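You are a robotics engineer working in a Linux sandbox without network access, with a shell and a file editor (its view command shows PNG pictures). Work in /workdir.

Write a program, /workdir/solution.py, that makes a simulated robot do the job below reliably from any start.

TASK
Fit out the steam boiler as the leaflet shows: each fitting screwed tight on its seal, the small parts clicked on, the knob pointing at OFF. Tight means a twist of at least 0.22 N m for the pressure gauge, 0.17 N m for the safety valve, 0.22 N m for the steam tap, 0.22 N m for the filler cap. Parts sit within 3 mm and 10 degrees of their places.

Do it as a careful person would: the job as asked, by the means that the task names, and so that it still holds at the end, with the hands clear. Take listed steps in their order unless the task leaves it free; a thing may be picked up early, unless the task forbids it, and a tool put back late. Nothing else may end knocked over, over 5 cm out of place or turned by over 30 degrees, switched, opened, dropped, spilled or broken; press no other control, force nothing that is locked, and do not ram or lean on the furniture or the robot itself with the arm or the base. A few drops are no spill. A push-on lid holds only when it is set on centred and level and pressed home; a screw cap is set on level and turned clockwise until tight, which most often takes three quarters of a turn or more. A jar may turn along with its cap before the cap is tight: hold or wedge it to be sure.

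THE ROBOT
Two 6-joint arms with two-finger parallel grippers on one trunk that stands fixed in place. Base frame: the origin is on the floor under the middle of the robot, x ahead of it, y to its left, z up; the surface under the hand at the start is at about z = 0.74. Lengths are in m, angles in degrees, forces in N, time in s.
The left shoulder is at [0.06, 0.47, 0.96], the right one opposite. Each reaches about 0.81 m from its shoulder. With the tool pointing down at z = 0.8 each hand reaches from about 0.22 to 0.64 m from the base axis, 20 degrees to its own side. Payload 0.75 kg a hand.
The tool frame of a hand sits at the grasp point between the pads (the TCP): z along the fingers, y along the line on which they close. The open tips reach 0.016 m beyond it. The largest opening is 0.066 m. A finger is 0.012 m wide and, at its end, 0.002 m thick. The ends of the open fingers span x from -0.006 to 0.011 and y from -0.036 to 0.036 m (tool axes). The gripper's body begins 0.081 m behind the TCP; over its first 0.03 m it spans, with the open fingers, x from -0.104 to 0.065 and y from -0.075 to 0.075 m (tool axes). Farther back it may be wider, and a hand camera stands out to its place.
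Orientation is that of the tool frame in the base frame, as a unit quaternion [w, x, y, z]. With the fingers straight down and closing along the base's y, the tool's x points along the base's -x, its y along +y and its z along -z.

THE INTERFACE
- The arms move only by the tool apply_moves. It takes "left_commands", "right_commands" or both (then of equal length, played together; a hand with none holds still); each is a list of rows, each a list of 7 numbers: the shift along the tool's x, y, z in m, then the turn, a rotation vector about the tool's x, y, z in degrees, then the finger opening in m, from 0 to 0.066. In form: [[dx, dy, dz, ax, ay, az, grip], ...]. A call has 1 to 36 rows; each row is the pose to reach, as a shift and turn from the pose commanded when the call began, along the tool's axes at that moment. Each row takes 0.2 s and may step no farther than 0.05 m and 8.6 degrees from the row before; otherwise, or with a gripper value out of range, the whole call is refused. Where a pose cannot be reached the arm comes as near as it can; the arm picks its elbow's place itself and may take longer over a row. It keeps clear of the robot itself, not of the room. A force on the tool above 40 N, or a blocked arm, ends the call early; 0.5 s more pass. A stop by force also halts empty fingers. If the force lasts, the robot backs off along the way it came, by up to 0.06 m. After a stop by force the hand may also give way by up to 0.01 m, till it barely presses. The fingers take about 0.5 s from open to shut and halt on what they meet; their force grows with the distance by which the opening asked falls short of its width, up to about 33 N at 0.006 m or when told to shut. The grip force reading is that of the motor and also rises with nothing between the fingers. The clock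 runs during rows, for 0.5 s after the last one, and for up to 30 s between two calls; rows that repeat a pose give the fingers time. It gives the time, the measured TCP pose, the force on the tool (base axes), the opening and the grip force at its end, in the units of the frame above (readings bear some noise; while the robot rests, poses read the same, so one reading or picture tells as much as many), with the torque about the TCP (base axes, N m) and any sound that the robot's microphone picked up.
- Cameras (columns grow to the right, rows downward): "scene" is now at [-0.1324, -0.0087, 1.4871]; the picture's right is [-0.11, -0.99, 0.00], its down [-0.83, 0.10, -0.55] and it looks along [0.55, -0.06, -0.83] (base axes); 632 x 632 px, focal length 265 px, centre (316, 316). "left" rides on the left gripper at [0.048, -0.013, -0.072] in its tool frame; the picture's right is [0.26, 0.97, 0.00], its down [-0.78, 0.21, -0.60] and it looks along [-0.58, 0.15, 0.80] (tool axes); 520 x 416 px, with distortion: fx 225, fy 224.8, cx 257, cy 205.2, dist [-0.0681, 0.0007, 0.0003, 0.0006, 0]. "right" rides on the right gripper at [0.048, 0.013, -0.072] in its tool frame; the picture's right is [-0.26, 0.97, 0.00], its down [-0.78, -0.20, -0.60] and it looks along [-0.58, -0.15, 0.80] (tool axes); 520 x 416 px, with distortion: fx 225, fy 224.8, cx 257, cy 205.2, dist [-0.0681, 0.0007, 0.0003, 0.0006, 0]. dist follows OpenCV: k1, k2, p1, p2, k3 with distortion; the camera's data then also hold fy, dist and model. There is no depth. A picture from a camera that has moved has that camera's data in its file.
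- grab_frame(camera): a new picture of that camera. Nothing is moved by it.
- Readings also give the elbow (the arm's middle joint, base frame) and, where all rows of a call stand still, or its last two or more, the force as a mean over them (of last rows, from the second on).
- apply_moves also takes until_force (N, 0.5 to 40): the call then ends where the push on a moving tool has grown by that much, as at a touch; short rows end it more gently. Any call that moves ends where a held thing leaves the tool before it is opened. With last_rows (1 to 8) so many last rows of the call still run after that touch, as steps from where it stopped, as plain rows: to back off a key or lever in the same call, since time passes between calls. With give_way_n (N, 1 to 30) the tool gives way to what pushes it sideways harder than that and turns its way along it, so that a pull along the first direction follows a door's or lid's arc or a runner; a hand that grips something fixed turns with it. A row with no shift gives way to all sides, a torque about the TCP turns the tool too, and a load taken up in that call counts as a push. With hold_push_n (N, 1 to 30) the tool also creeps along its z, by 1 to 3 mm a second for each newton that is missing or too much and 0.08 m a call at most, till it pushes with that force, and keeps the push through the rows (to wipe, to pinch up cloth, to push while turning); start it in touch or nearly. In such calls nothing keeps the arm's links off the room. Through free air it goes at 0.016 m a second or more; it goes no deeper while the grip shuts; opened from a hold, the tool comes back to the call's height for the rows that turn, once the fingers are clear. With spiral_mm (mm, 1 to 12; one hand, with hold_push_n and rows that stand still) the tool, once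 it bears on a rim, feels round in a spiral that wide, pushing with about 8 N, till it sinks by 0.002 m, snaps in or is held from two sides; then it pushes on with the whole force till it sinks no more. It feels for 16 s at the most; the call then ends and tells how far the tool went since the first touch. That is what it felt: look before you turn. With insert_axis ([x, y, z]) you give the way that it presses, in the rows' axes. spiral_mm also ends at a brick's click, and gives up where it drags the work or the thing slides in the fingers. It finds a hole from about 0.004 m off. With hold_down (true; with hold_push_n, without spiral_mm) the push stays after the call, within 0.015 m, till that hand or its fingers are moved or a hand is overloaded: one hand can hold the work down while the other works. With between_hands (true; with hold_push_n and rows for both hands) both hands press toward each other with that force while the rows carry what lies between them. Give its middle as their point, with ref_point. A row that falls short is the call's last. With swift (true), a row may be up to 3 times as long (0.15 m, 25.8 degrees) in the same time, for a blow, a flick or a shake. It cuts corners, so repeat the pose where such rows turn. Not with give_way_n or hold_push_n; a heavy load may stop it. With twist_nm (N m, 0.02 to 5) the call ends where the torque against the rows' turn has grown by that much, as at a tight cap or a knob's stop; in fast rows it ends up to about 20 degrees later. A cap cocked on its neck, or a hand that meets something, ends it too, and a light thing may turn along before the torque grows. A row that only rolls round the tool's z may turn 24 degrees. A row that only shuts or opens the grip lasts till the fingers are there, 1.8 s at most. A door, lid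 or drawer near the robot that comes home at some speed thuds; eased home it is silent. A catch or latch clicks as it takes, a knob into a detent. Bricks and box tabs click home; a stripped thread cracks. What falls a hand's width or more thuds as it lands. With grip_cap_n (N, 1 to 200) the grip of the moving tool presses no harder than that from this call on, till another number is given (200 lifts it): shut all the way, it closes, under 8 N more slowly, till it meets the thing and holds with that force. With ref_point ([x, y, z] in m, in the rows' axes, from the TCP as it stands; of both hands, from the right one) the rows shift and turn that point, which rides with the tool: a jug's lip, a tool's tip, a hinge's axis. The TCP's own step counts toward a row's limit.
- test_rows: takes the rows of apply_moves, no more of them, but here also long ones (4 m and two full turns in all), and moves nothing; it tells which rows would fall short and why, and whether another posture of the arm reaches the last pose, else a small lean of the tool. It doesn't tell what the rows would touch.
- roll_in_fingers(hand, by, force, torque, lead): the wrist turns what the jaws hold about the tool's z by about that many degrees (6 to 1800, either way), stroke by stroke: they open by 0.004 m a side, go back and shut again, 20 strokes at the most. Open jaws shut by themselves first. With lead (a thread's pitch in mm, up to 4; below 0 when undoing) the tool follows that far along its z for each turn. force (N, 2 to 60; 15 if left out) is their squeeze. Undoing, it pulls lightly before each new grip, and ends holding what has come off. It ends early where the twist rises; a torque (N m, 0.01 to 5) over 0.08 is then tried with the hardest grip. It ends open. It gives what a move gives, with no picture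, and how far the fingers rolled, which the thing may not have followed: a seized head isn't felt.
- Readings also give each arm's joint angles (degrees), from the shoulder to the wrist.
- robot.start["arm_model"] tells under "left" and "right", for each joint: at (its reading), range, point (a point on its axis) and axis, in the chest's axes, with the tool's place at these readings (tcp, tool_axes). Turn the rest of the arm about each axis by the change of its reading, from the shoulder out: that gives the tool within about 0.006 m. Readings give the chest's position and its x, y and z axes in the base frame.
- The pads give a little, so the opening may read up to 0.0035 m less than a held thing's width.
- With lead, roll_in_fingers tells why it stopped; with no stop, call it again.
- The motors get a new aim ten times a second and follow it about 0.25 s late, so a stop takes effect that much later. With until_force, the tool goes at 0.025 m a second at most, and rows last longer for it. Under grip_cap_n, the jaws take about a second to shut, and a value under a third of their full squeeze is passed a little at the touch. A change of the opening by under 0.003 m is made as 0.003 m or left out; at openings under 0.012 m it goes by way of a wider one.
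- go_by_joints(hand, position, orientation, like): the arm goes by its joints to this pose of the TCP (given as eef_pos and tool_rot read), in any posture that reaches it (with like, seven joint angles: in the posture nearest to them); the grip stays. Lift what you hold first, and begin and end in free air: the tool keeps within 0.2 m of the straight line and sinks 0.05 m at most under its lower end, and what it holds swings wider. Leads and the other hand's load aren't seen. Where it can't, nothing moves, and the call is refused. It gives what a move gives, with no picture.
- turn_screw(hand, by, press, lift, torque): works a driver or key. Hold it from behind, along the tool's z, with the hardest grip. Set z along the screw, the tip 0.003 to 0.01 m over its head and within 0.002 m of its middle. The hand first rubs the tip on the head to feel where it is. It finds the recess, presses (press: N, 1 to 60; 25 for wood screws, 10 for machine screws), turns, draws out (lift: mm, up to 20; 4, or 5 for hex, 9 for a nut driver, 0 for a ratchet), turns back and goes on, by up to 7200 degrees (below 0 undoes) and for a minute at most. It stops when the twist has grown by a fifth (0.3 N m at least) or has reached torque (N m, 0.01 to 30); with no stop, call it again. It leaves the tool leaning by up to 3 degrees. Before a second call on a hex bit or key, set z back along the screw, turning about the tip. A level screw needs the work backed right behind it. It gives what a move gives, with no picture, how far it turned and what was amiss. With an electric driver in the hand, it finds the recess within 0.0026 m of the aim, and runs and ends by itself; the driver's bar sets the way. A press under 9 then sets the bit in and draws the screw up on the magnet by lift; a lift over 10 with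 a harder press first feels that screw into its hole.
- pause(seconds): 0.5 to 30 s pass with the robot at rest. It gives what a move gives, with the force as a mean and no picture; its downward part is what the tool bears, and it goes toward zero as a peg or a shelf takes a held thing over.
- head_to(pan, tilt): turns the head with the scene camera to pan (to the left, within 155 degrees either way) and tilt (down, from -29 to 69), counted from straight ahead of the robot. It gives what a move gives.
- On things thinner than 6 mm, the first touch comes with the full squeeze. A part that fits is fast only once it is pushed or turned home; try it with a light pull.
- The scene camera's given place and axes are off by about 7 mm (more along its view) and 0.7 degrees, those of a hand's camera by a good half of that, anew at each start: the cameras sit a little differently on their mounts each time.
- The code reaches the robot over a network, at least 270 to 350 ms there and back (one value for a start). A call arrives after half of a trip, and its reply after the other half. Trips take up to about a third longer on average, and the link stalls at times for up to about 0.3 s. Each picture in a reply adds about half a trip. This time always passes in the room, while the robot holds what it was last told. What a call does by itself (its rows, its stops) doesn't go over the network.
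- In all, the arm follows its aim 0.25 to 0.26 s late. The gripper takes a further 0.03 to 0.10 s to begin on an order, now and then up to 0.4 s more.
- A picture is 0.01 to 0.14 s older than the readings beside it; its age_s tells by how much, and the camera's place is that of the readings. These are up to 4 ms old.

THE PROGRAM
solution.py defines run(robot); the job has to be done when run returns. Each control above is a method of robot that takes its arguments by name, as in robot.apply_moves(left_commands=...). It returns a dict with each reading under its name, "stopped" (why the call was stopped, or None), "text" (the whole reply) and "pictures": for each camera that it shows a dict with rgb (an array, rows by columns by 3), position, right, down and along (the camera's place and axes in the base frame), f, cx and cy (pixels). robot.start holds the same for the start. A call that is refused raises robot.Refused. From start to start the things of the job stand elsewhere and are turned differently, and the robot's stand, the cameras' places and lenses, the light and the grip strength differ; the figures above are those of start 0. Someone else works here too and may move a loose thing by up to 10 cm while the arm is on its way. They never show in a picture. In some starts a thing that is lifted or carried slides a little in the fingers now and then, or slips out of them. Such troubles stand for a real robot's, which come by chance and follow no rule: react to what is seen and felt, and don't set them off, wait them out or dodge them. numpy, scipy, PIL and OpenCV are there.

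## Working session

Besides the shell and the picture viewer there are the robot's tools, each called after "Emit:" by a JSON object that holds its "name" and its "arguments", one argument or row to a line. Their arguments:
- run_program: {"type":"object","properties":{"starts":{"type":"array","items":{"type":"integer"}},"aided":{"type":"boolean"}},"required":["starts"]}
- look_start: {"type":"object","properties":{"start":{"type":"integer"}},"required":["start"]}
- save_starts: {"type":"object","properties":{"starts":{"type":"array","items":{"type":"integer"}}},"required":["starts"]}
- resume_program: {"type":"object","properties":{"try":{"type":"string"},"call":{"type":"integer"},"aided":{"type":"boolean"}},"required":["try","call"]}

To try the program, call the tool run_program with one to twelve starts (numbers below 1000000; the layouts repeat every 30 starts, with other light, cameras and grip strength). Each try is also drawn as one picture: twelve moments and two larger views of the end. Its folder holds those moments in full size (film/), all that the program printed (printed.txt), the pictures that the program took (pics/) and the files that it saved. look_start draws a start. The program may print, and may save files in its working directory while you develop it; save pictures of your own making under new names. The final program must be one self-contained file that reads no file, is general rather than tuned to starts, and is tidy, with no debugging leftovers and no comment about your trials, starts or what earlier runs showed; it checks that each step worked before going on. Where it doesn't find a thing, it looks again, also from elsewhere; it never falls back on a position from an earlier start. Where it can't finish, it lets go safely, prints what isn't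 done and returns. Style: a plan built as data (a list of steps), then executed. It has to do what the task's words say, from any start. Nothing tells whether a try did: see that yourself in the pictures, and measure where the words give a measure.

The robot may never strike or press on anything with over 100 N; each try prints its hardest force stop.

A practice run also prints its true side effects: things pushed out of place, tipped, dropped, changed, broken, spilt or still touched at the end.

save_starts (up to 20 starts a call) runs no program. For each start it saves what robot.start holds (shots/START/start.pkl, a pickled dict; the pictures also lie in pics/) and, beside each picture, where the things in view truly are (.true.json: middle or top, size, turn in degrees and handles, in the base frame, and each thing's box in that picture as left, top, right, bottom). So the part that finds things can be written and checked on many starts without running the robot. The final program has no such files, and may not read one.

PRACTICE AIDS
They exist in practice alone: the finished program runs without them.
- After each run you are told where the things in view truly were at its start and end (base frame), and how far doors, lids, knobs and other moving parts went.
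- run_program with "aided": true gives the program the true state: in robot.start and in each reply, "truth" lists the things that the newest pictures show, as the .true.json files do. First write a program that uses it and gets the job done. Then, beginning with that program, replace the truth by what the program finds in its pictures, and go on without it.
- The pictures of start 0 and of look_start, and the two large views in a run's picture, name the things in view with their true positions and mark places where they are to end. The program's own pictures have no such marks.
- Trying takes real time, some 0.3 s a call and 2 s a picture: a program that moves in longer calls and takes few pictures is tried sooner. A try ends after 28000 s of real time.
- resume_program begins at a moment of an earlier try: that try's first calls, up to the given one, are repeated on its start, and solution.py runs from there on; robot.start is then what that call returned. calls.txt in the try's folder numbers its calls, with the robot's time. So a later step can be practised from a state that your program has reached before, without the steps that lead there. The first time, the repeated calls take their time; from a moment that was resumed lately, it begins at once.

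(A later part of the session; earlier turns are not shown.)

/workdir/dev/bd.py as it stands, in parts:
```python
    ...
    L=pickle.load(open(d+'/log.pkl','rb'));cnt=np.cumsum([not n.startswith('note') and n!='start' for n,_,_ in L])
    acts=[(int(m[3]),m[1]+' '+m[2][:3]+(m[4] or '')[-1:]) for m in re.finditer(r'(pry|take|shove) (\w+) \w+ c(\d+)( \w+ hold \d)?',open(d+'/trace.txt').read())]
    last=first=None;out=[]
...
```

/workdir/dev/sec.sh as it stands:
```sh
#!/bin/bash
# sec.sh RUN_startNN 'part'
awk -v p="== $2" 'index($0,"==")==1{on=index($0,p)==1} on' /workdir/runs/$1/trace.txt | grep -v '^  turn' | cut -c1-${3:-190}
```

Emit:
{"name": "run_program", "arguments": {
  "starts": [180,181,183,185,186,188,191,193],
  "aided": true
}}

```text
start 180: the program ran to its end; ended at 3298 s after 1771 calls; force stops 7, the hardest at 40 N; side effects: none; picture: runs/094_start180/film.png
truly, at the start (base frame, m): blue seal middle [0.454, 0.379, 0.764], turned -118.0 degrees; red seal middle [0.421, 0.317, 0.764], turned -118.0 degrees; green seal middle [0.52, 0.344, 0.764], turned -118.0 degrees; black seal middle [0.488, 0.282, 0.764], turned -118.0 degrees; strainer middle [0.291, 0.23, 0.759], turned 105.0 degrees; pressure gauge middle [0.568, -0.437, 0.762], turned 49.0 degrees; safety valve middle [0.642, -0.298, 0.753], turned 118.0 degrees; steam tap middle [0.306, -0.402, 0.751], turned 27.0 degrees; filler cap middle [0.57, -0.311, 0.773], turned 96.0 degrees; red handwheel middle [0.374, -0.261, 0.748], turned -95.0 degrees; green lamp lens middle [0.317, -0.007, 0.748], turned -40.0 degrees; heat knob middle [0.69, -0.182, 0.75], turned -176.0 degrees; blue outlet stopper middle [0.388, -0.466, 0.75], turned -123.0 degrees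; stopper stand middle [0.305, -0.205, 0.75], turned -90.0 degrees; fitting board middle [0.5, -0.305, 0.75], turned -90.0 degrees; seal board middle [0.473, 0.329, 0.754], turned -118.0 degrees
truly, at the end (base frame, m): red seal middle [0.494, 0.005, 0.847], turned 61.0 degrees; black seal middle [0.404, 0.105, 0.847], turned -104.0 degrees; pressure gauge middle [0.495, 0.105, 0.871], turned -44.0 degrees; safety valve middle [0.495, 0.005, 0.882], turned 113.0 degrees; steam tap middle [0.497, -0.089, 0.877], turned 66.0 degrees; filler cap middle [0.403, 0.105, 0.872], turned -126.0 degrees; red handwheel middle [0.495, -0.095, 0.904], turned -16.0 degrees; red lamp lens middle [0.429, 0.035, 0.849], turned -152.0 degrees; green lamp lens middle [0.383, 0.035, 0.849], turned -112.0 degrees; heat knob middle [0.4, -0.03, 0.85], turned -89.0 degrees; blue outlet stopper middle [0.403, -0.1, 0.862], turned 159.0 degrees; seal board middle [0.488, 0.34, 0.754], turned -111.0 degrees; stopper stand middle [0.305, -0.205, 0.75], turned -90.0 degrees; fitting board middle [0.5, -0.305, 0.75], turned -90.0 degrees
END t3298 cpu 187 c1771 ready red lens +0; steam tap +1; pressure gauge +2

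start 181: the program ran to its end; ended at 3716 s after 2048 calls; force stops 5, the hardest at 40 N; side effects: none; picture: runs/094_start181/film.png
truly, at the start (base frame, m): blue seal middle [0.508, 0.446, 0.764], turned -89.0 degrees; red seal middle [0.509, 0.376, 0.764], turned -89.0 degrees; green seal middle [0.583, 0.447, 0.764], turned -89.0 degrees; black seal middle [0.584, 0.377, 0.764], turned -89.0 degrees; strainer middle [0.413, 0.493, 0.759], turned 37.0 degrees; pressure gauge middle [0.33, -0.059, 0.762], turned 100.0 degrees; safety valve middle [0.552, -0.322, 0.762], turned -156.0 degrees; filler cap middle [0.459, -0.173, 0.763], turned 165.0 degrees; red handwheel middle [0.369, 0.024, 0.748], turned -173.0 degrees; red lamp lens middle [0.399, 0.274, 0.748], turned -76.0 degrees; green lamp lens middle [0.341, 0.134, 0.748], turned -123.0 degrees; heat knob middle [0.592, -0.402, 0.75], turned -164.0 degrees; blue outlet stopper middle [0.36, -0.346, 0.75], turned -136.0 degrees; stopper stand middle [0.355, -0.155, 0.75], turned -90.0 degrees; fitting board middle [0.631, -0.262, 0.75], turned -91.0 degrees
truly, at the end (base frame, m): blue seal middle [0.544, 0.155, 0.847], turned 29.0 degrees; red seal middle [0.545, 0.054, 0.847], turned -92.0 degrees; green seal middle [0.545, -0.045, 0.847], turned 157.0 degrees; black seal middle [0.453, 0.154, 0.847], turned -87.0 degrees; pressure gauge middle [0.545, 0.155, 0.871], turned 141.0 degrees; safety valve middle [0.545, 0.055, 0.882], turned 138.0 degrees; steam tap middle [0.546, -0.039, 0.877], turned 82.0 degrees; filler cap middle [0.453, 0.155, 0.872], turned 175.0 degrees; red handwheel middle [0.545, -0.045, 0.904], turned -121.0 degrees; red lamp lens middle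 [0.479, 0.085, 0.849], turned -18.0 degrees; green lamp lens middle [0.433, 0.085, 0.849], turned -170.0 degrees; heat knob middle [0.45, 0.02, 0.85], turned -90.0 degrees; blue outlet stopper middle [0.453, -0.05, 0.862], turned 170.0 degrees; stopper stand middle [0.355, -0.155, 0.75], turned -90.0 degrees; seal board middle [0.557, 0.422, 0.754], turned -85.0 degrees
END t3716 cpu 191 c2048 ready steam tap +0; black seal +1; green seal +2; safety valve +1

start 183: the program ran to its end; ended at 3372 s after 1733 calls; force stops 0; side effects: none; picture: runs/094_start183/film.png
truly, at the start (base frame, m): blue seal middle [0.525, 0.284, 0.764], turned -96.0 degrees; red seal middle [0.518, 0.215, 0.764], turned -96.0 degrees; green seal middle [0.6, 0.277, 0.764], turned -96.0 degrees; black seal middle [0.593, 0.207, 0.764], turned -96.0 degrees; strainer middle [0.365, 0.198, 0.759], turned -171.0 degrees; pressure gauge middle [0.68, -0.437, 0.762], turned -82.0 degrees; safety valve middle [0.655, -0.26, 0.753], turned 134.0 degrees; steam tap middle [0.36, -0.508, 0.751], turned -130.0 degrees; filler cap middle [0.564, -0.52, 0.763], turned -152.0 degrees; red handwheel middle [0.465, -0.489, 0.748], turned -86.0 degrees; red lamp lens middle [0.48, 0.363, 0.748], turned 23.0 degrees; green lamp lens middle [0.403, 0.263, 0.748], turned -41.0 degrees; heat knob middle [0.363, -0.137, 0.75], turned -179.0 degrees; blue outlet stopper middle [0.347, 0.147, 0.75], turned 113.0 degrees; stopper stand middle [0.355, -0.255, 0.75], turned -90.0 degrees; seal board middle [0.561, 0.246, 0.754], turned -96.0 degrees
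truly, at the end (base frame, m): red seal middle [0.544, -0.045, 0.847], turned -82.0 degrees; green seal middle [0.544, -0.144, 0.847], turned -113.0 degrees; black seal middle [0.453, 0.056, 0.847], turned 11.0 degrees; pressure gauge middle [0.545, 0.055, 0.876], turned -118.0 degrees; safety valve middle [0.545, -0.045, 0.882], turned -157.0 degrees; steam tap middle [0.549, -0.14, 0.877], turned 53.0 degrees; filler cap middle [0.453, 0.055, 0.872], turned 57.0 degrees; red handwheel middle [0.545, -0.145, 0.904], turned 150.0 degrees; red lamp lens middle [0.479, -0.015, 0.849], turned 44.0 degrees; green lamp lens middle [0.433, -0.015, 0.849], turned 51.0 degrees; heat knob middle [0.45, -0.08, 0.85], turned -90.0 degrees; blue outlet stopper middle [0.453, -0.15, 0.862], turned 128.0 degrees; stopper stand middle [0.355, -0.255, 0.75], turned -90.0 degrees; fitting board middle [0.537, -0.354, 0.75], turned -99.0 degrees
END t3372 cpu 229 c1733 black seal +1; blue seal +1; filler cap +1; steam tap +1; pressure gauge FAILED; red handwheel +1

start 185: the program ran to its end; ended at 2878 s after 1636 calls; force stops 0; side effects: none; picture: runs/094_start185/film.png
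truly, at the start (base frame, m): blue seal middle [0.488, 0.408, 0.764], turned -101.0 degrees; red seal middle [0.475, 0.34, 0.764], turned -101.0 degrees; green seal middle [0.562, 0.394, 0.764], turned -101.0 degrees; black seal middle [0.549, 0.326, 0.764], turned -101.0 degrees; strainer middle [0.343, 0.398, 0.759], turned -115.0 degrees; pressure gauge middle [0.604, -0.074, 0.762], turned -105.0 degrees; safety valve middle [0.354, -0.378, 0.753], turned -91.0 degrees; steam tap middle [0.525, -0.177, 0.751], turned 84.0 degrees; filler cap middle [0.359, -0.439, 0.763], turned -54.0 degrees; red handwheel middle [0.306, -0.247, 0.748], turned 153.0 degrees; red lamp lens middle [0.296, 0.169, 0.748], turned 131.0 degrees; heat knob middle [0.724, -0.221, 0.75], turned 177.0 degrees; blue outlet stopper middle [0.383, -0.137, 0.75], turned 97.0 degrees; stopper stand middle [0.305, -0.155, 0.75], turned -90.0 degrees; fitting board middle [0.439, -0.294, 0.75], turned -81.0 degrees
truly, at the end (base frame, m): red seal middle [0.495, 0.055, 0.847], turned 90.0 degrees; green seal middle [0.496, -0.044, 0.847], turned -113.0 degrees; pressure gauge middle [0.495, 0.155, 0.871], turned 15.0 degrees; safety valve middle [0.495, 0.055, 0.882], turned 96.0 degrees; steam tap middle [0.494, -0.039, 0.877], turned 98.0 degrees; filler cap middle [0.403, 0.155, 0.872], turned 92.0 degrees; red handwheel middle [0.495, -0.045, 0.904], turned -106.0 degrees; red lamp lens middle [0.429, 0.085, 0.849], turned -5.0 degrees; green lamp lens middle [0.383, 0.085, 0.849], turned 87.0 degrees; heat knob middle [0.4, 0.02, 0.85], turned -90.0 degrees; blue outlet stopper middle [0.403, -0.05, 0.862], turned 173.0 degrees; fitting board middle [0.439, -0.294, 0.75], turned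 -81.0 degrees; seal board middle [0.531, 0.367, 0.754], turned -101.0 degrees; stopper stand middle [0.305, -0.155, 0.75], turned -90.0 degrees
END t2878 cpu 166 c1636 ready pressure gauge +0; ready green lens +0; green seal +1

start 186: the program ran to its end; ended at 5563 s after 3072 calls; force stops 2, the hardest at 40 N; side effects: none; picture: runs/094_start186/film.png
truly, at the start (base frame, m): blue seal middle [0.369, 0.36, 0.764], turned -82.0 degrees; red seal middle [0.379, 0.291, 0.764], turned -82.0 degrees; green seal middle [0.444, 0.371, 0.764], turned -82.0 degrees; black seal middle [0.453, 0.301, 0.764], turned -82.0 degrees; strainer middle [0.544, 0.359, 0.759], turned 143.0 degrees; pressure gauge middle [0.355, -0.367, 0.762], turned 95.0 degrees; safety valve middle [0.306, -0.061, 0.753], turned -47.0 degrees; steam tap middle [0.54, -0.257, 0.751], turned -2.0 degrees; filler cap middle [0.491, -0.14, 0.765], turned -169.0 degrees; red handwheel middle [0.359, -0.097, 0.748], turned -2.0 degrees; red lamp lens middle [0.606, 0.454, 0.748], turned 83.0 degrees; green lamp lens middle [0.337, 0.102, 0.748], turned 2.0 degrees; heat knob middle [0.454, -0.316, 0.75], turned -66.0 degrees; blue outlet stopper middle [0.436, -0.208, 0.75], turned -48.0 degrees; stopper stand middle [0.355, -0.155, 0.75], turned -90.0 degrees; seal board middle [0.414, 0.331, 0.754], turned -82.0 degrees
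truly, at the end (base frame, m): blue seal middle [0.545, 0.156, 0.847], turned 52.0 degrees; red seal middle [0.545, 0.055, 0.847], turned 30.0 degrees; green seal middle [0.545, -0.045, 0.847], turned 102.0 degrees; black seal middle [0.453, 0.155, 0.847], turned 51.0 degrees; pressure gauge middle [0.545, 0.155, 0.871], turned 125.0 degrees; safety valve middle [0.545, 0.055, 0.882], turned -118.0 degrees; steam tap middle [0.546, -0.039, 0.877], turned 83.0 degrees; filler cap middle [0.453, 0.155, 0.872], turned -18.0 degrees; red handwheel middle [0.545, -0.045, 0.904], turned -32.0 degrees; red lamp lens middle [0.479, 0.085, 0.849], turned -22.0 degrees; green lamp lens middle [0.433, 0.085, 0.849], turned -4.0 degrees; heat knob middle [0.45, 0.02, 0.85], turned -90.0 degrees; blue outlet stopper middle [0.453, -0.05, 0.862], turned 162.0 degrees; seal board middle [0.408, 0.319, 0.754], turned -86.0 degrees; stopper stand middle [0.363, -0.161, 0.75], turned -86.0 degrees
END t5562 cpu 802 c3072 black seal +1; green seal +7

start 188: the program ran to its end; ended at 2596 s after 1383 calls; force stops 1, the hardest at 40 N; side effects: none; picture: runs/094_start188/film.png
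truly, at the start (base frame, m): blue seal middle [0.461, 0.338, 0.764], turned -113.0 degrees; red seal middle [0.434, 0.273, 0.764], turned -113.0 degrees; green seal middle [0.53, 0.309, 0.764], turned -113.0 degrees; black seal middle [0.503, 0.245, 0.764], turned -113.0 degrees; strainer middle [0.337, 0.265, 0.759], turned -64.0 degrees; pressure gauge middle [0.551, -0.24, 0.762], turned 22.0 degrees; safety valve middle [0.395, -0.408, 0.753], turned -116.0 degrees; steam tap middle [0.416, -0.492, 0.751], turned -12.0 degrees; filler cap middle [0.597, -0.401, 0.769], turned 41.0 degrees; red handwheel middle [0.309, -0.341, 0.748], turned -155.0 degrees; red lamp lens middle [0.276, -0.067, 0.748], turned -156.0 degrees; green lamp lens middle [0.323, 0.324, 0.748], turned 58.0 degrees; heat knob middle [0.376, -0.297, 0.75], turned -114.0 degrees; blue outlet stopper middle [0.481, -0.502, 0.75], turned 137.0 degrees; stopper stand middle [0.305, -0.255, 0.75], turned -90.0 degrees; seal board middle [0.484, 0.29, 0.754], turned -113.0 degrees
truly, at the end (base frame, m): black seal middle [0.404, 0.055, 0.847], turned -162.0 degrees; pressure gauge middle [0.495, 0.055, 0.871], turned -71.0 degrees; safety valve middle [0.495, -0.045, 0.882], turned -146.0 degrees; steam tap middle [0.497, -0.139, 0.877], turned 68.0 degrees; filler cap middle [0.403, 0.055, 0.872], turned 102.0 degrees; red handwheel middle [0.495, -0.145, 0.904], turned -46.0 degrees; red lamp lens middle [0.429, -0.015, 0.849], turned -79.0 degrees; green lamp lens middle [0.383, -0.015, 0.849], turned 133.0 degrees; heat knob middle [0.4, -0.08, 0.85], turned -90.0 degrees; blue outlet stopper middle [0.403, -0.15, 0.862], turned 114.0 degrees; stopper stand middle [0.305, -0.255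, 0.75], turned -90.0 degrees; fitting board middle [0.5, -0.355, 0.75], turned -90.0 degrees; seal board middle [0.49, 0.298, 0.754], turned -109.0 degrees
END t2596 cpu 143 c1383 strainer +1

start 191: the program ran to its end; ended at 3469 s after 1811 calls; force stops 4, the hardest at 40 N; side effects: none; picture: runs/094_start191/film.png
truly, at the start (base frame, m): blue seal middle [0.332, 0.28, 0.764], turned -68.0 degrees; red seal middle [0.358, 0.215, 0.764], turned -68.0 degrees; green seal middle [0.401, 0.308, 0.764], turned -68.0 degrees; black seal middle [0.428, 0.243, 0.764], turned -68.0 degrees; strainer middle [0.606, 0.095, 0.759], turned -137.0 degrees; pressure gauge middle [0.291, -0.201, 0.762], turned 163.0 degrees; safety valve middle [0.649, -0.309, 0.752], turned 117.0 degrees; steam tap middle [0.602, -0.109, 0.751], turned 167.0 degrees; filler cap middle [0.499, -0.331, 0.773], turned -127.0 degrees; red handwheel middle [0.298, -0.054, 0.748], turned -152.0 degrees; red lamp lens middle [0.329, 0.086, 0.748], turned -65.0 degrees; green lamp lens middle [0.287, 0.066, 0.748], turned 62.0 degrees; heat knob middle [0.331, -0.369, 0.75], turned -18.0 degrees; blue outlet stopper middle [0.318, -0.441, 0.75], turned -138.0 degrees; stopper stand middle [0.305, -0.305, 0.75], turned -90.0 degrees; seal board middle [0.382, 0.262, 0.754], turned -68.0 degrees
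truly, at the end (base frame, m): red seal middle [0.267, 0.03, 0.742], turned -57.0 degrees; green seal middle [0.496, -0.194, 0.847], turned -110.0 degrees; black seal middle [0.403, 0.005, 0.847], turned 102.0 degrees; pressure gauge middle [0.495, 0.005, 0.871], turned -107.0 degrees; safety valve middle [0.649, -0.309, 0.752], turned 117.0 degrees; steam tap middle [0.5, -0.191, 0.877], turned 37.0 degrees; filler cap middle [0.403, 0.005, 0.872], turned 87.0 degrees; red handwheel middle [0.495, -0.195, 0.904], turned 180.0 degrees; red lamp lens middle [0.429, -0.065, 0.849], turned -32.0 degrees; green lamp lens middle [0.383, -0.065, 0.849], turned 160.0 degrees; heat knob middle [0.4, -0.13, 0.85], turned -89.0 degrees; blue outlet stopper middle [0.403, -0.2, 0.862], turned 125.0 degrees; stopper stand middle [0.305, -0.305, 0.75], turned -90.0 degrees; seal board middle [0.381, 0.283, 0.754], turned -63.0 degrees; fitting board middle [0.488, -0.421, 0.75], turned -67.0 degrees
END t3469 cpu 318 c1811 ready steam tap +0; ready strainer +1; green seal +1; red seal FAILED; blue seal +1; strainer +1; steam tap +2; pressure gauge +1

start 193: the program ran to its end; ended at 2442 s after 1284 calls; force stops 0; side effects: none; picture: runs/094_start193/film.png
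truly, at the start (base frame, m): red seal middle [0.46, 0.234, 0.764], turned -96.0 degrees; green seal middle [0.541, 0.296, 0.764], turned -96.0 degrees; black seal middle [0.534, 0.227, 0.764], turned -96.0 degrees; strainer middle [0.274, 0.373, 0.759], turned 41.0 degrees; pressure gauge middle [0.711, -0.369, 0.762], turned -5.0 degrees; safety valve middle [0.575, -0.265, 0.758], turned 86.0 degrees; steam tap middle [0.482, -0.289, 0.761], turned 127.0 degrees; filler cap middle [0.566, -0.499, 0.763], turned 171.0 degrees; red handwheel middle [0.352, -0.327, 0.748], turned 49.0 degrees; red lamp lens middle [0.374, 0.172, 0.748], turned 49.0 degrees; green lamp lens middle [0.596, 0.124, 0.748], turned 55.0 degrees; heat knob middle [0.338, -0.476, 0.75], turned 135.0 degrees; blue outlet stopper middle [0.586, -0.189, 0.75], turned -80.0 degrees; stopper stand middle [0.305, -0.255, 0.75], turned -90.0 degrees; seal board middle [0.503, 0.265, 0.754], turned -96.0 degrees; fitting board middle [0.5, -0.355, 0.75], turned -90.0 degrees
truly, at the end (base frame, m): blue seal middle [0.495, 0.055, 0.847], turned 91.0 degrees; green seal middle [0.495, -0.144, 0.847], turned 59.0 degrees; black seal middle [0.404, 0.055, 0.847], turned 132.0 degrees; pressure gauge middle [0.495, 0.055, 0.871], turned 62.0 degrees; safety valve middle [0.495, -0.045, 0.882], turned 129.0 degrees; steam tap middle [0.5, -0.142, 0.877], turned 32.0 degrees; filler cap middle [0.403, 0.055, 0.872], turned -159.0 degrees; red handwheel middle [0.495, -0.145, 0.904], turned -90.0 degrees; red lamp lens middle [0.429, -0.015, 0.849], turned 123.0 degrees; green lamp lens middle [0.383, -0.015, 0.849], turned 101.0 degrees; heat knob middle [0.4, -0.08, 0.85], turned -90.0 degrees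; blue outlet stopper middle [0.403, -0.15, 0.862], turned 116.0 degrees; stopper stand middle [0.305, -0.255, 0.75], turned -90.0 degrees; fitting board middle [0.499, -0.356, 0.75], turned -90.0 degrees; seal board middle [0.502, 0.261, 0.754], turned -96.0 degrees
END t2442 cpu 122 c1284 safety valve +1
```

```bash
cd /workdir; grep -E ', try |^FAILED|Traceback|^!!|aim lost' runs/094_*/trace.txt | sed 's#runs/094_start##; s#/trace.txt##' | cut -c1-140
```

```text
180:!! 164 stopped in row 2 (left hand): the force on the tool passed its limit at 40 N (the readings
180:!! 167 stopped in row 2 (left hand): the force on the tool passed its limit at 40 N (the readings
180:!! 170 stopped in row 2 (left hand): the force on the tool passed its limit at 40 N (the readings
180:!! 173 stopped in row 2 (left hand): the force on the tool passed its limit at 40 N (the readings
180:!! 241 stopped in row 2 (left hand): the force on the tool passed its limit at 40 N (the readings
180:!! 243 stopped in row 2 (left hand): the force on the tool passed its limit at 40 N (the readings
180:!! 245 stopped in row 2 (left hand): the force on the tool passed its limit at 40 N (the readings
180:steam tap, try 1: the right arm was stopped: stopped in row 8 (right hand): the held thing left the tool; the commanded pose is now the 
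180:pressure gauge, try 1: the pressure gauge does not stand on its thread
180:pressure gauge, try 2: the pressure gauge is not where it was
181:!! 143 stopped in row 2 (right hand): the force on the tool passed its limit at 40 N (the reading
181:   aim lost c156 travel [ 0.2  4.7 -1.6 -0.8  1.3  0.6]
181:!! 158 stopped in row 4 (right hand): the force on the tool passed its limit at 40 N (the reading
181:!! 421 stopped in row 2 (right hand): the force on the tool passed its limit at 40 N (the reading
181:!! 426 stopped in row 2 (right hand): the force on the tool passed its limit at 40 N (the reading
181:black seal, try 1: the fingers missed the black seal
181:green seal, try 1: the green seal is not seen on its site
181:!! 790 stopped in row 2 (right hand): the force on the tool passed its limit at 40 N (the reading
181:   aim lost c804 travel [ 0.1  0.5  2.1  0.3 -1.3 -1. ]
181:green seal, try 2: the fingers missed the green seal
181:   aim lost c853 travel [-0.   1.2  2.   0.3 -1.1 -0.2]
181:safety valve, try 1: the right arm was stopped: stopped in row 3 (right hand): the held thing left the tool; the commanded pose is now t
181:   aim lost c2045 travel [-0.   0.4  1.7  0.3 -1.1 -0.2]
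183:black seal, try 1: the black seal sits badly in the hand
183:   aim lost c372 travel [ 0.1  0.1  2.8 -0.6 -1.6  0.6]
183:blue seal, try 1: the blue seal lies otherwise than it seemed
183:filler cap, try 1: the filler cap does not go on
183:steam tap, try 1: the right arm was stopped: stopped in row 10 (right hand): the held thing left the tool; the commanded pose is now the
183:pressure gauge, try 1: the right arm was stopped: stopped in row 13 (right hand): the held thing left the tool; the commanded pose is no
183:pressure gauge, try 2: the pressure gauge does not stand on its thread
183:pressure gauge, try 3: the pressure gauge is nowhere to be seen
183:FAILED pressure gauge
183:red handwheel, try 1: the red handwheel does not go on
185:green seal, try 1: something is in the way of the left hand
186:black seal, try 1: the black seal is not on its stud
186:green seal, try 1: the right arm was stopped: stopped in row 5 (right hand): the held thing left the tool; the commanded pose is now the
186:green seal, try 2: no hand can get at the green seal
186:!! 946 stopped in row 2 (right hand): the force on the tool passed its limit at 40 N (the reading
186:green seal, try 3: the right arm was stopped: stopped in row 2 (right hand): the force on the tool passed its limit at 40 N (the reading
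186:green seal, try 4: no hand can get at the green seal
186:!! 1826 stopped in row 2 (left hand): the force on the tool passed its limit at 40 N (the readings
186:!! 1913 stopped in row 2 (right hand): the arm was blocked (hand on something outside); the comman
186:green seal, try 5: the right arm was stopped: stopped in row 2 (right hand): the arm was blocked (hand on something outside); the comman
186:green seal, try 6: the green seal lies otherwise than it seemed
186:green seal, try 7: something is in the way of the right hand
188:!! 149 stopped in row 1 (left hand): the force on the tool passed its limit at 40 N (the readings
188:   aim lost c415 travel [ 0.1  0.6  1.6  0.3 -0.8 -0.4]
188:strainer, try 1: the strainer lies otherwise than it seemed
191:!! 73 stopped in row 2 (right hand): the force on the tool passed its limit at 40 N (the reading
191:!! 79 stopped in row 2 (right hand): the force on the tool passed its limit at 40 N (the reading
191:!! 80 stopped in row 2 (right hand): the force on the tool passed its limit at 40 N (the reading
191:!! 82 stopped in row 2 (right hand): the force on the tool passed its limit at 40 N (the reading
191:strainer, try 1: the arm cannot reach that far
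191:green seal, try 1: the fingers missed the green seal
191:red seal, try 1: no hand can bring the red seal to its place
191:red seal, try 2: no hand can get at the red seal
191:red seal, try 3: no hand can get at the red seal
191:red seal, try 4: no hand can get at the red seal
191:red seal, try 5: no hand can get at the red seal
191:red seal, try 6: no hand can get at the red seal
191:red seal, try 7: no hand can get at the red seal
191:red seal, try 8: no hand can get at the red seal
191:red seal, try 9: no hand can get at the red seal
191:red seal, try 10: no hand can get at the red seal
191:FAILED red seal
191:blue seal, try 1: the blue seal is not where it was
191:strainer, try 1: the strainer lies otherwise than it seemed
191:steam tap, try 1: the right arm was stopped: stopped in row 9 (right hand): the held thing left the tool; the commanded pose is now the 
191:steam tap, try 2: the right arm was stopped: stopped in row 4 (right hand): the held thing left the tool; the commanded pose is now the 
191:pressure gauge, try 1: the pressure gauge does not stand on its thread
193:   aim lost c364 travel [ 0.1  0.3  2.1  0.2 -1.2 -0.5]
193:safety valve, try 1: the right arm was stopped: stopped in row 6 (right hand): the held thing left the tool; the commanded pose is now t
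```

```bash
cd /workdir/dev && for s in 180 183 191; do echo "--- $s"; ./sec.sh 094_start$s 'pressure gauge' 150 | grep -v twists | head -32; done
```

```text
--- 180
== pressure gauge t2273 c1191
 take pressure gauge c1191 right hold 0 lean 7 [0.568, -0.437, 0.762] y49.0 t0
  held c1204 w48.5 g34 [0.66] [ 0.7 -0.3 -2.1 -0.7  0.6  5.6] [0.57, -0.436, 0.802] y49.0 t0
  set c1217 [291.  48. 786.] t0 [0.292, 0.048, 0.762] y-51.0 t0
 take pressure gauge c1217 left hold 0 lean 15 [0.292, 0.048, 0.762] y-51.0 t0
  held c1231 w48.3 g32 [0.41] [-0.1  0.1  4.3  1.2 -3.4  5.3] [0.293, 0.049, 0.799] y-51.0 t3
   sight c1241 [-0.8  0.6 13.8 -0.   0.3] [0.49] [0.494, 0.106, 0.891] y-104.0 t5
  sink c1245 n2 [-0.   0.1  9.2  0.1  0.4] w48.3 F10 [0.494, 0.106, 0.886] y-104.0 t5 
  rub n9 [ 0.2 -1.9]
  sink c1258 n4 [ 0.1  0.9 -0.4  0.2  0.6] w48.1 F5 [0.496, 0.104, 0.877] y-104.0 t4 
  seat c1261 [ 2.7 -2.2 12.3] tilt 6.1 head -118 [0.495, 0.105, 0.876] y-104.0 t0
pressure gauge, try 1: the pressure gauge does not stand on its thread
 take pressure gauge c1274 left hold 0 lean 41 [0.495, 0.105, 0.876] y-104.0 t0
pressure gauge, try 2: the pressure gauge is not where it was
 take pressure gauge c1301 left hold 0 lean 11 [0.495, 0.105, 0.876] y-104.0 t0
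  held c1313 w48.5 g33 [0.59] [ 0.4  0.1  0.2  0.3 -0.3  0.6] [0.494, 0.106, 0.908] y-103.0 t0
   sight c1324 [-1.2  1.3 10.9  0.1 -0. ] [0.47] [0.495, 0.105, 0.886] y-39.0 t8
   sight c1346 [-0.5  0.3 13.1 -0.1  0. ] [0.49] [0.495, 0.104, 0.888] y-40.0 t8
  sink c1352 n2 [ 0.7 -0.7  9.7 -0.3 -0. ] w48.5 F17 [0.496, 0.102, 0.886] y-40.0 t7 
  rub n7 [-2.7  4.5]
  sink c1363 n4 [ 0.1 -0.9  0.5  1.   1.2] w48.3 F22 [0.494, 0.106, 0.877] y-41.0 t5 
  seat c1366 [ 0.9  0.4 15. ] tilt 1.1 head 104 [0.495, 0.105, 0.876] y-41.0 t0
  strokes c1366 left 135 lean 23 run_down
  seat c1414 [ 2.5 -2.2  8.2] tilt 5.7 head 104 [0.495, 0.105, 0.871] y-40.0 t0
  strokes c1414 left 45 lean 15 pull_tight
ck pressure_gauge 1441
--- 183
== pressure gauge t2322 c1186
 take pressure gauge c1186 right hold 0 lean 45 [0.68, -0.437, 0.762] y-82.0 t0
pressure gauge, try 1: the right arm was stopped: stopped in row 13 (right hand): the held thing left the tool; the commanded pose is now the measured
 take pressure gauge c1207 right hold 0 lean 23 [0.687, -0.461, 0.76] y-60.0 t63
  held c1221 w48.3 g33 [0.55] [-0.5 -0.1  0.5  5.1  0.3 -2.8] [0.681, -0.46, 0.79] y-63.0 t64
  set c1235 [340.  -6. 770.] t63 [0.361, -0.004, 0.76] y112.0 t63
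 take pressure gauge c1235 left hold 0 lean 33 [0.361, -0.004, 0.76] y112.0 t63
  held c1247 w48.3 g33 [0.59] [ 0.5  0.3  0.8 -0.  -0.  -0.8] [0.361, 0.0, 0.793] y111.0 t63
   sight c1261 [-0.8 -0.6 13.5 -0.1  0.3] [0.51] [0.544, 0.054, 0.888] y-118.0 t4
  sink c1274 n5 [0.  0.5 1.2 0.3 0.9] w48.3 F14 [0.545, 0.055, 0.876] y-118.0 t0 
  seat c1277 [ 3.5 -2.  13.5] tilt 4.7 head 17 [0.545, 0.055, 0.876] y-118.0 t0
pressure gauge, try 2: the pressure gauge does not stand on its thread
pressure gauge, try 3: the pressure gauge is nowhere to be seen
FAILED pressure gauge
--- 191
== pressure gauge t2708 c1407
 take pressure gauge c1407 right hold 0 lean 23 [0.291, -0.201, 0.762] y163.0 t0
  held c1420 w48.0 g33 [0.58] [-0.7  0.2  3.5 -0.8 -3.3 -0.4] [0.29, -0.204, 0.799] y163.0 t1
   sight c1432 [ 0.2  0.4 15.2  0.3  1.1] [0.47] [0.494, 0.004, 0.892] y-107.0 t6
  sink c1443 n3 [1.1 1.7 9.2 0.3 1.1] w48.0 F32 [0.495, 0.005, 0.886] y-107.0 t6 
  rub n6 [1.5 2.1]
  sink c1451 n2 [-1.7 -2.2 -1.2 -0.6  1.8] w48.0 F23 [0.495, 0.005, 0.876] y-108.0 t0 
  seat c1454 [ 3.4  2.7 12.1] tilt 6.9 head 150 [0.495, 0.005, 0.876] y-108.0 t0
pressure gauge, try 1: the pressure gauge does not stand on its thread
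  strokes c1463 right 90 lean 38 run_down
  seat c1530 [-1.3 -0.2  8.9] tilt 1.0 head 17 [0.495, 0.005, 0.871] y-103.0 t0
  strokes c1530 right 45 lean 38 pull_tight
ck pressure_gauge 1556
```

```bash
cd /workdir/dev && for s in 180 183 191; do echo "--- $s"; ./sec.sh 094_start$s 'steam tap' 150 | grep -E 'take|held|set c|try'; done;  for s in 181 193; do echo "--- $s"; ./sec.sh 094_start$s 'safety valve' 150 | grep -E 'take|held|set c|try'; done; cat slips.py | head -30
```

```text
--- 180
 take steam tap c1048 right hold 0 lean 52 [0.306, -0.402, 0.751] y27.0 t95
steam tap, try 1: the right arm was stopped: stopped in row 8 (right hand): the held thing left the tool; the commanded pose is now the measured one
 take steam tap c1072 right hold 0 lean 46 [0.304, -0.402, 0.751] y28.0 t95
  held c1087 w23.7 g33 [0.75] [ 0.4 -0.1 -1.5  2.1  1.  -3.3] [0.306, -0.403, 0.787] y30.0 t94
--- 183
 take steam tap c1026 right hold 0 lean 44 [0.36, -0.508, 0.751] y-130.0 t95
steam tap, try 1: the right arm was stopped: stopped in row 10 (right hand): the held thing left the tool; the commanded pose is now the measured one
 take steam tap c1051 right hold 0 lean 45 [0.355, -0.499, 0.751] y-136.0 t95
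  held c1063 w23.5 g34 [0.47] [ 0.1  0.1 -0.8 -0.   0.8  1.3] [0.356, -0.498, 0.791] y-137.0 t95
--- 191
 take steam tap c1237 right hold 0 lean 9 [0.387, -0.307, 0.751] y105.0 t95
steam tap, try 1: the right arm was stopped: stopped in row 9 (right hand): the held thing left the tool; the commanded pose is now the measured one
 take steam tap c1259 right hold 0 lean 11 [0.388, -0.305, 0.751] y105.0 t95
  held c1272 w23.5 g33 [0.73] [ 0.4  0.  -0.3  0.1  0.2 -0.5] [0.384, -0.307, 0.788] y105.0 t96
  set c1284 [ 378. -324.  754.] t96 [0.391, -0.322, 0.751] y6.0 t95
 take steam tap c1284 right hold 0 lean 51 [0.391, -0.322, 0.751] y6.0 t95
  held c1299 w23.4 g33 [0.75] [-0.5 -0.   1.4  0.8  3.6  0.2] [0.389, -0.322, 0.79] y7.0 t95
steam tap, try 2: the right arm was stopped: stopped in row 4 (right hand): the held thing left the tool; the commanded pose is now the measured one
 take steam tap c1311 right hold 0 lean 0 [0.388, -0.307, 0.768] y-3.0 t0
  held c1321 w23.5 g33 [0.81] [ 0.1  0.1  0.2  0.4 -0.8 -0.1] [0.385, -0.307, 0.804] y-3.0 t0
--- 181
 take safety valve c1339 right hold 0 lean 29 [0.456, -0.302, 0.752] y-79.0 t90
  held c1354 w23.4 g33 [0.87] [ 0.6  0.  -0.4 11.5  0.8  6.5] [0.456, -0.302, 0.752] y-79.0 t90
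safety valve, try 1: the right arm was stopped: stopped in row 3 (right hand): the held thing left the tool; the commanded pose is now the measured on
 take safety valve c1367 right hold 0 lean 31 [0.456, -0.302, 0.752] y-79.0 t90
  held c1379 w23.8 g33 [0.74] [-0.4  0.1 -0.8  1.7 -0.5 -1.6] [0.456, -0.302, 0.752] y-79.0 t90
--- 193
 take safety valve c615 right hold 0 lean 6 [0.575, -0.265, 0.758] y86.0 t108
  held c628 w23.8 g33 [0.77] [ 0.2 -0.  -1.5  1.5 -0.4  0.5] [0.574, -0.266, 0.796] y86.0 t108
  set c641 [ 421. -528.  752.] t89 [0.427, -0.53, 0.753] y20.0 t90
 take safety valve c641 right hold 0 lean 51 [0.427, -0.53, 0.753] y20.0 t90
  held c653 w23.4 g33 [0.56] [ 1.8 -0.4  0.7  1.8  6.1 -1.1] [0.423, -0.527, 0.79] y-23.0 t91
safety valve, try 1: the right arm was stopped: stopped in row 6 (right hand): the held thing left the tool; the commanded pose is now the measured on
 take safety valve c666 right hold 0 lean 38 [0.484, -0.52, 0.753] y31.0 t90
  held c677 w23.8 g33 [0.59] [ 1.1  0.1 -1.4 -1.4 -0.3  1.2] [0.477, -0.519, 0.788] y31.0 t91
from lib import *
import glob
for f in sorted(glob.glob('/workdir/runs/%s*/log.pkl'%sys.argv[1])):
    run=f.split('/')[-2]
    try: L=getlog(run)
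    except Exception: continue
    calls=[(n,k,o) for n,k,o in L if not n.startswith('note') and n!='start'];tr={};prev=None
    for i,(n,k,o) in enumerate(calls):
        t=o.get('truth') or [];t=t.get('things',[]) if isinstance(t,dict) else t
        if 'left the tool' in (o.get('stopped') or '') and prev:
            s='left' if 'left hand' in o['stopped'] else 'right';rows=k.get(s+'_commands',[[0]*7])
            if rows[-1][6]==0 and tr:
                p=np.array(prev[s+'_eef_pos']);name=min(tr,key=lambda n:norm(np.array(tr[n]['centre'])-p));after=None
                for _,_,o2 in calls[i+2:i+30]:
                    t2=o2.get('truth') or [];t2=t2.get('things',[]) if isinstance(t2,dict) else t2
                    for a in t2:
                        if a['name']==name and after is None: after=a
                print(run,'c%d t%.0f'%(i+1,o['time']),name,tr[name]['centre'],'t%d'%tr[name]['tilt'],o['stopped'][11:18],'/',len(rows),'hand',np.round(o[s+'_eef_pos'],2),'w%.0f'%(o[s+'_gripper_width']*1e3),'->',after and (after['centre'],after['tilt']))
        for a in t: tr[a['name']]=a
        if 'left_eef_pos' in o: prev=o
```

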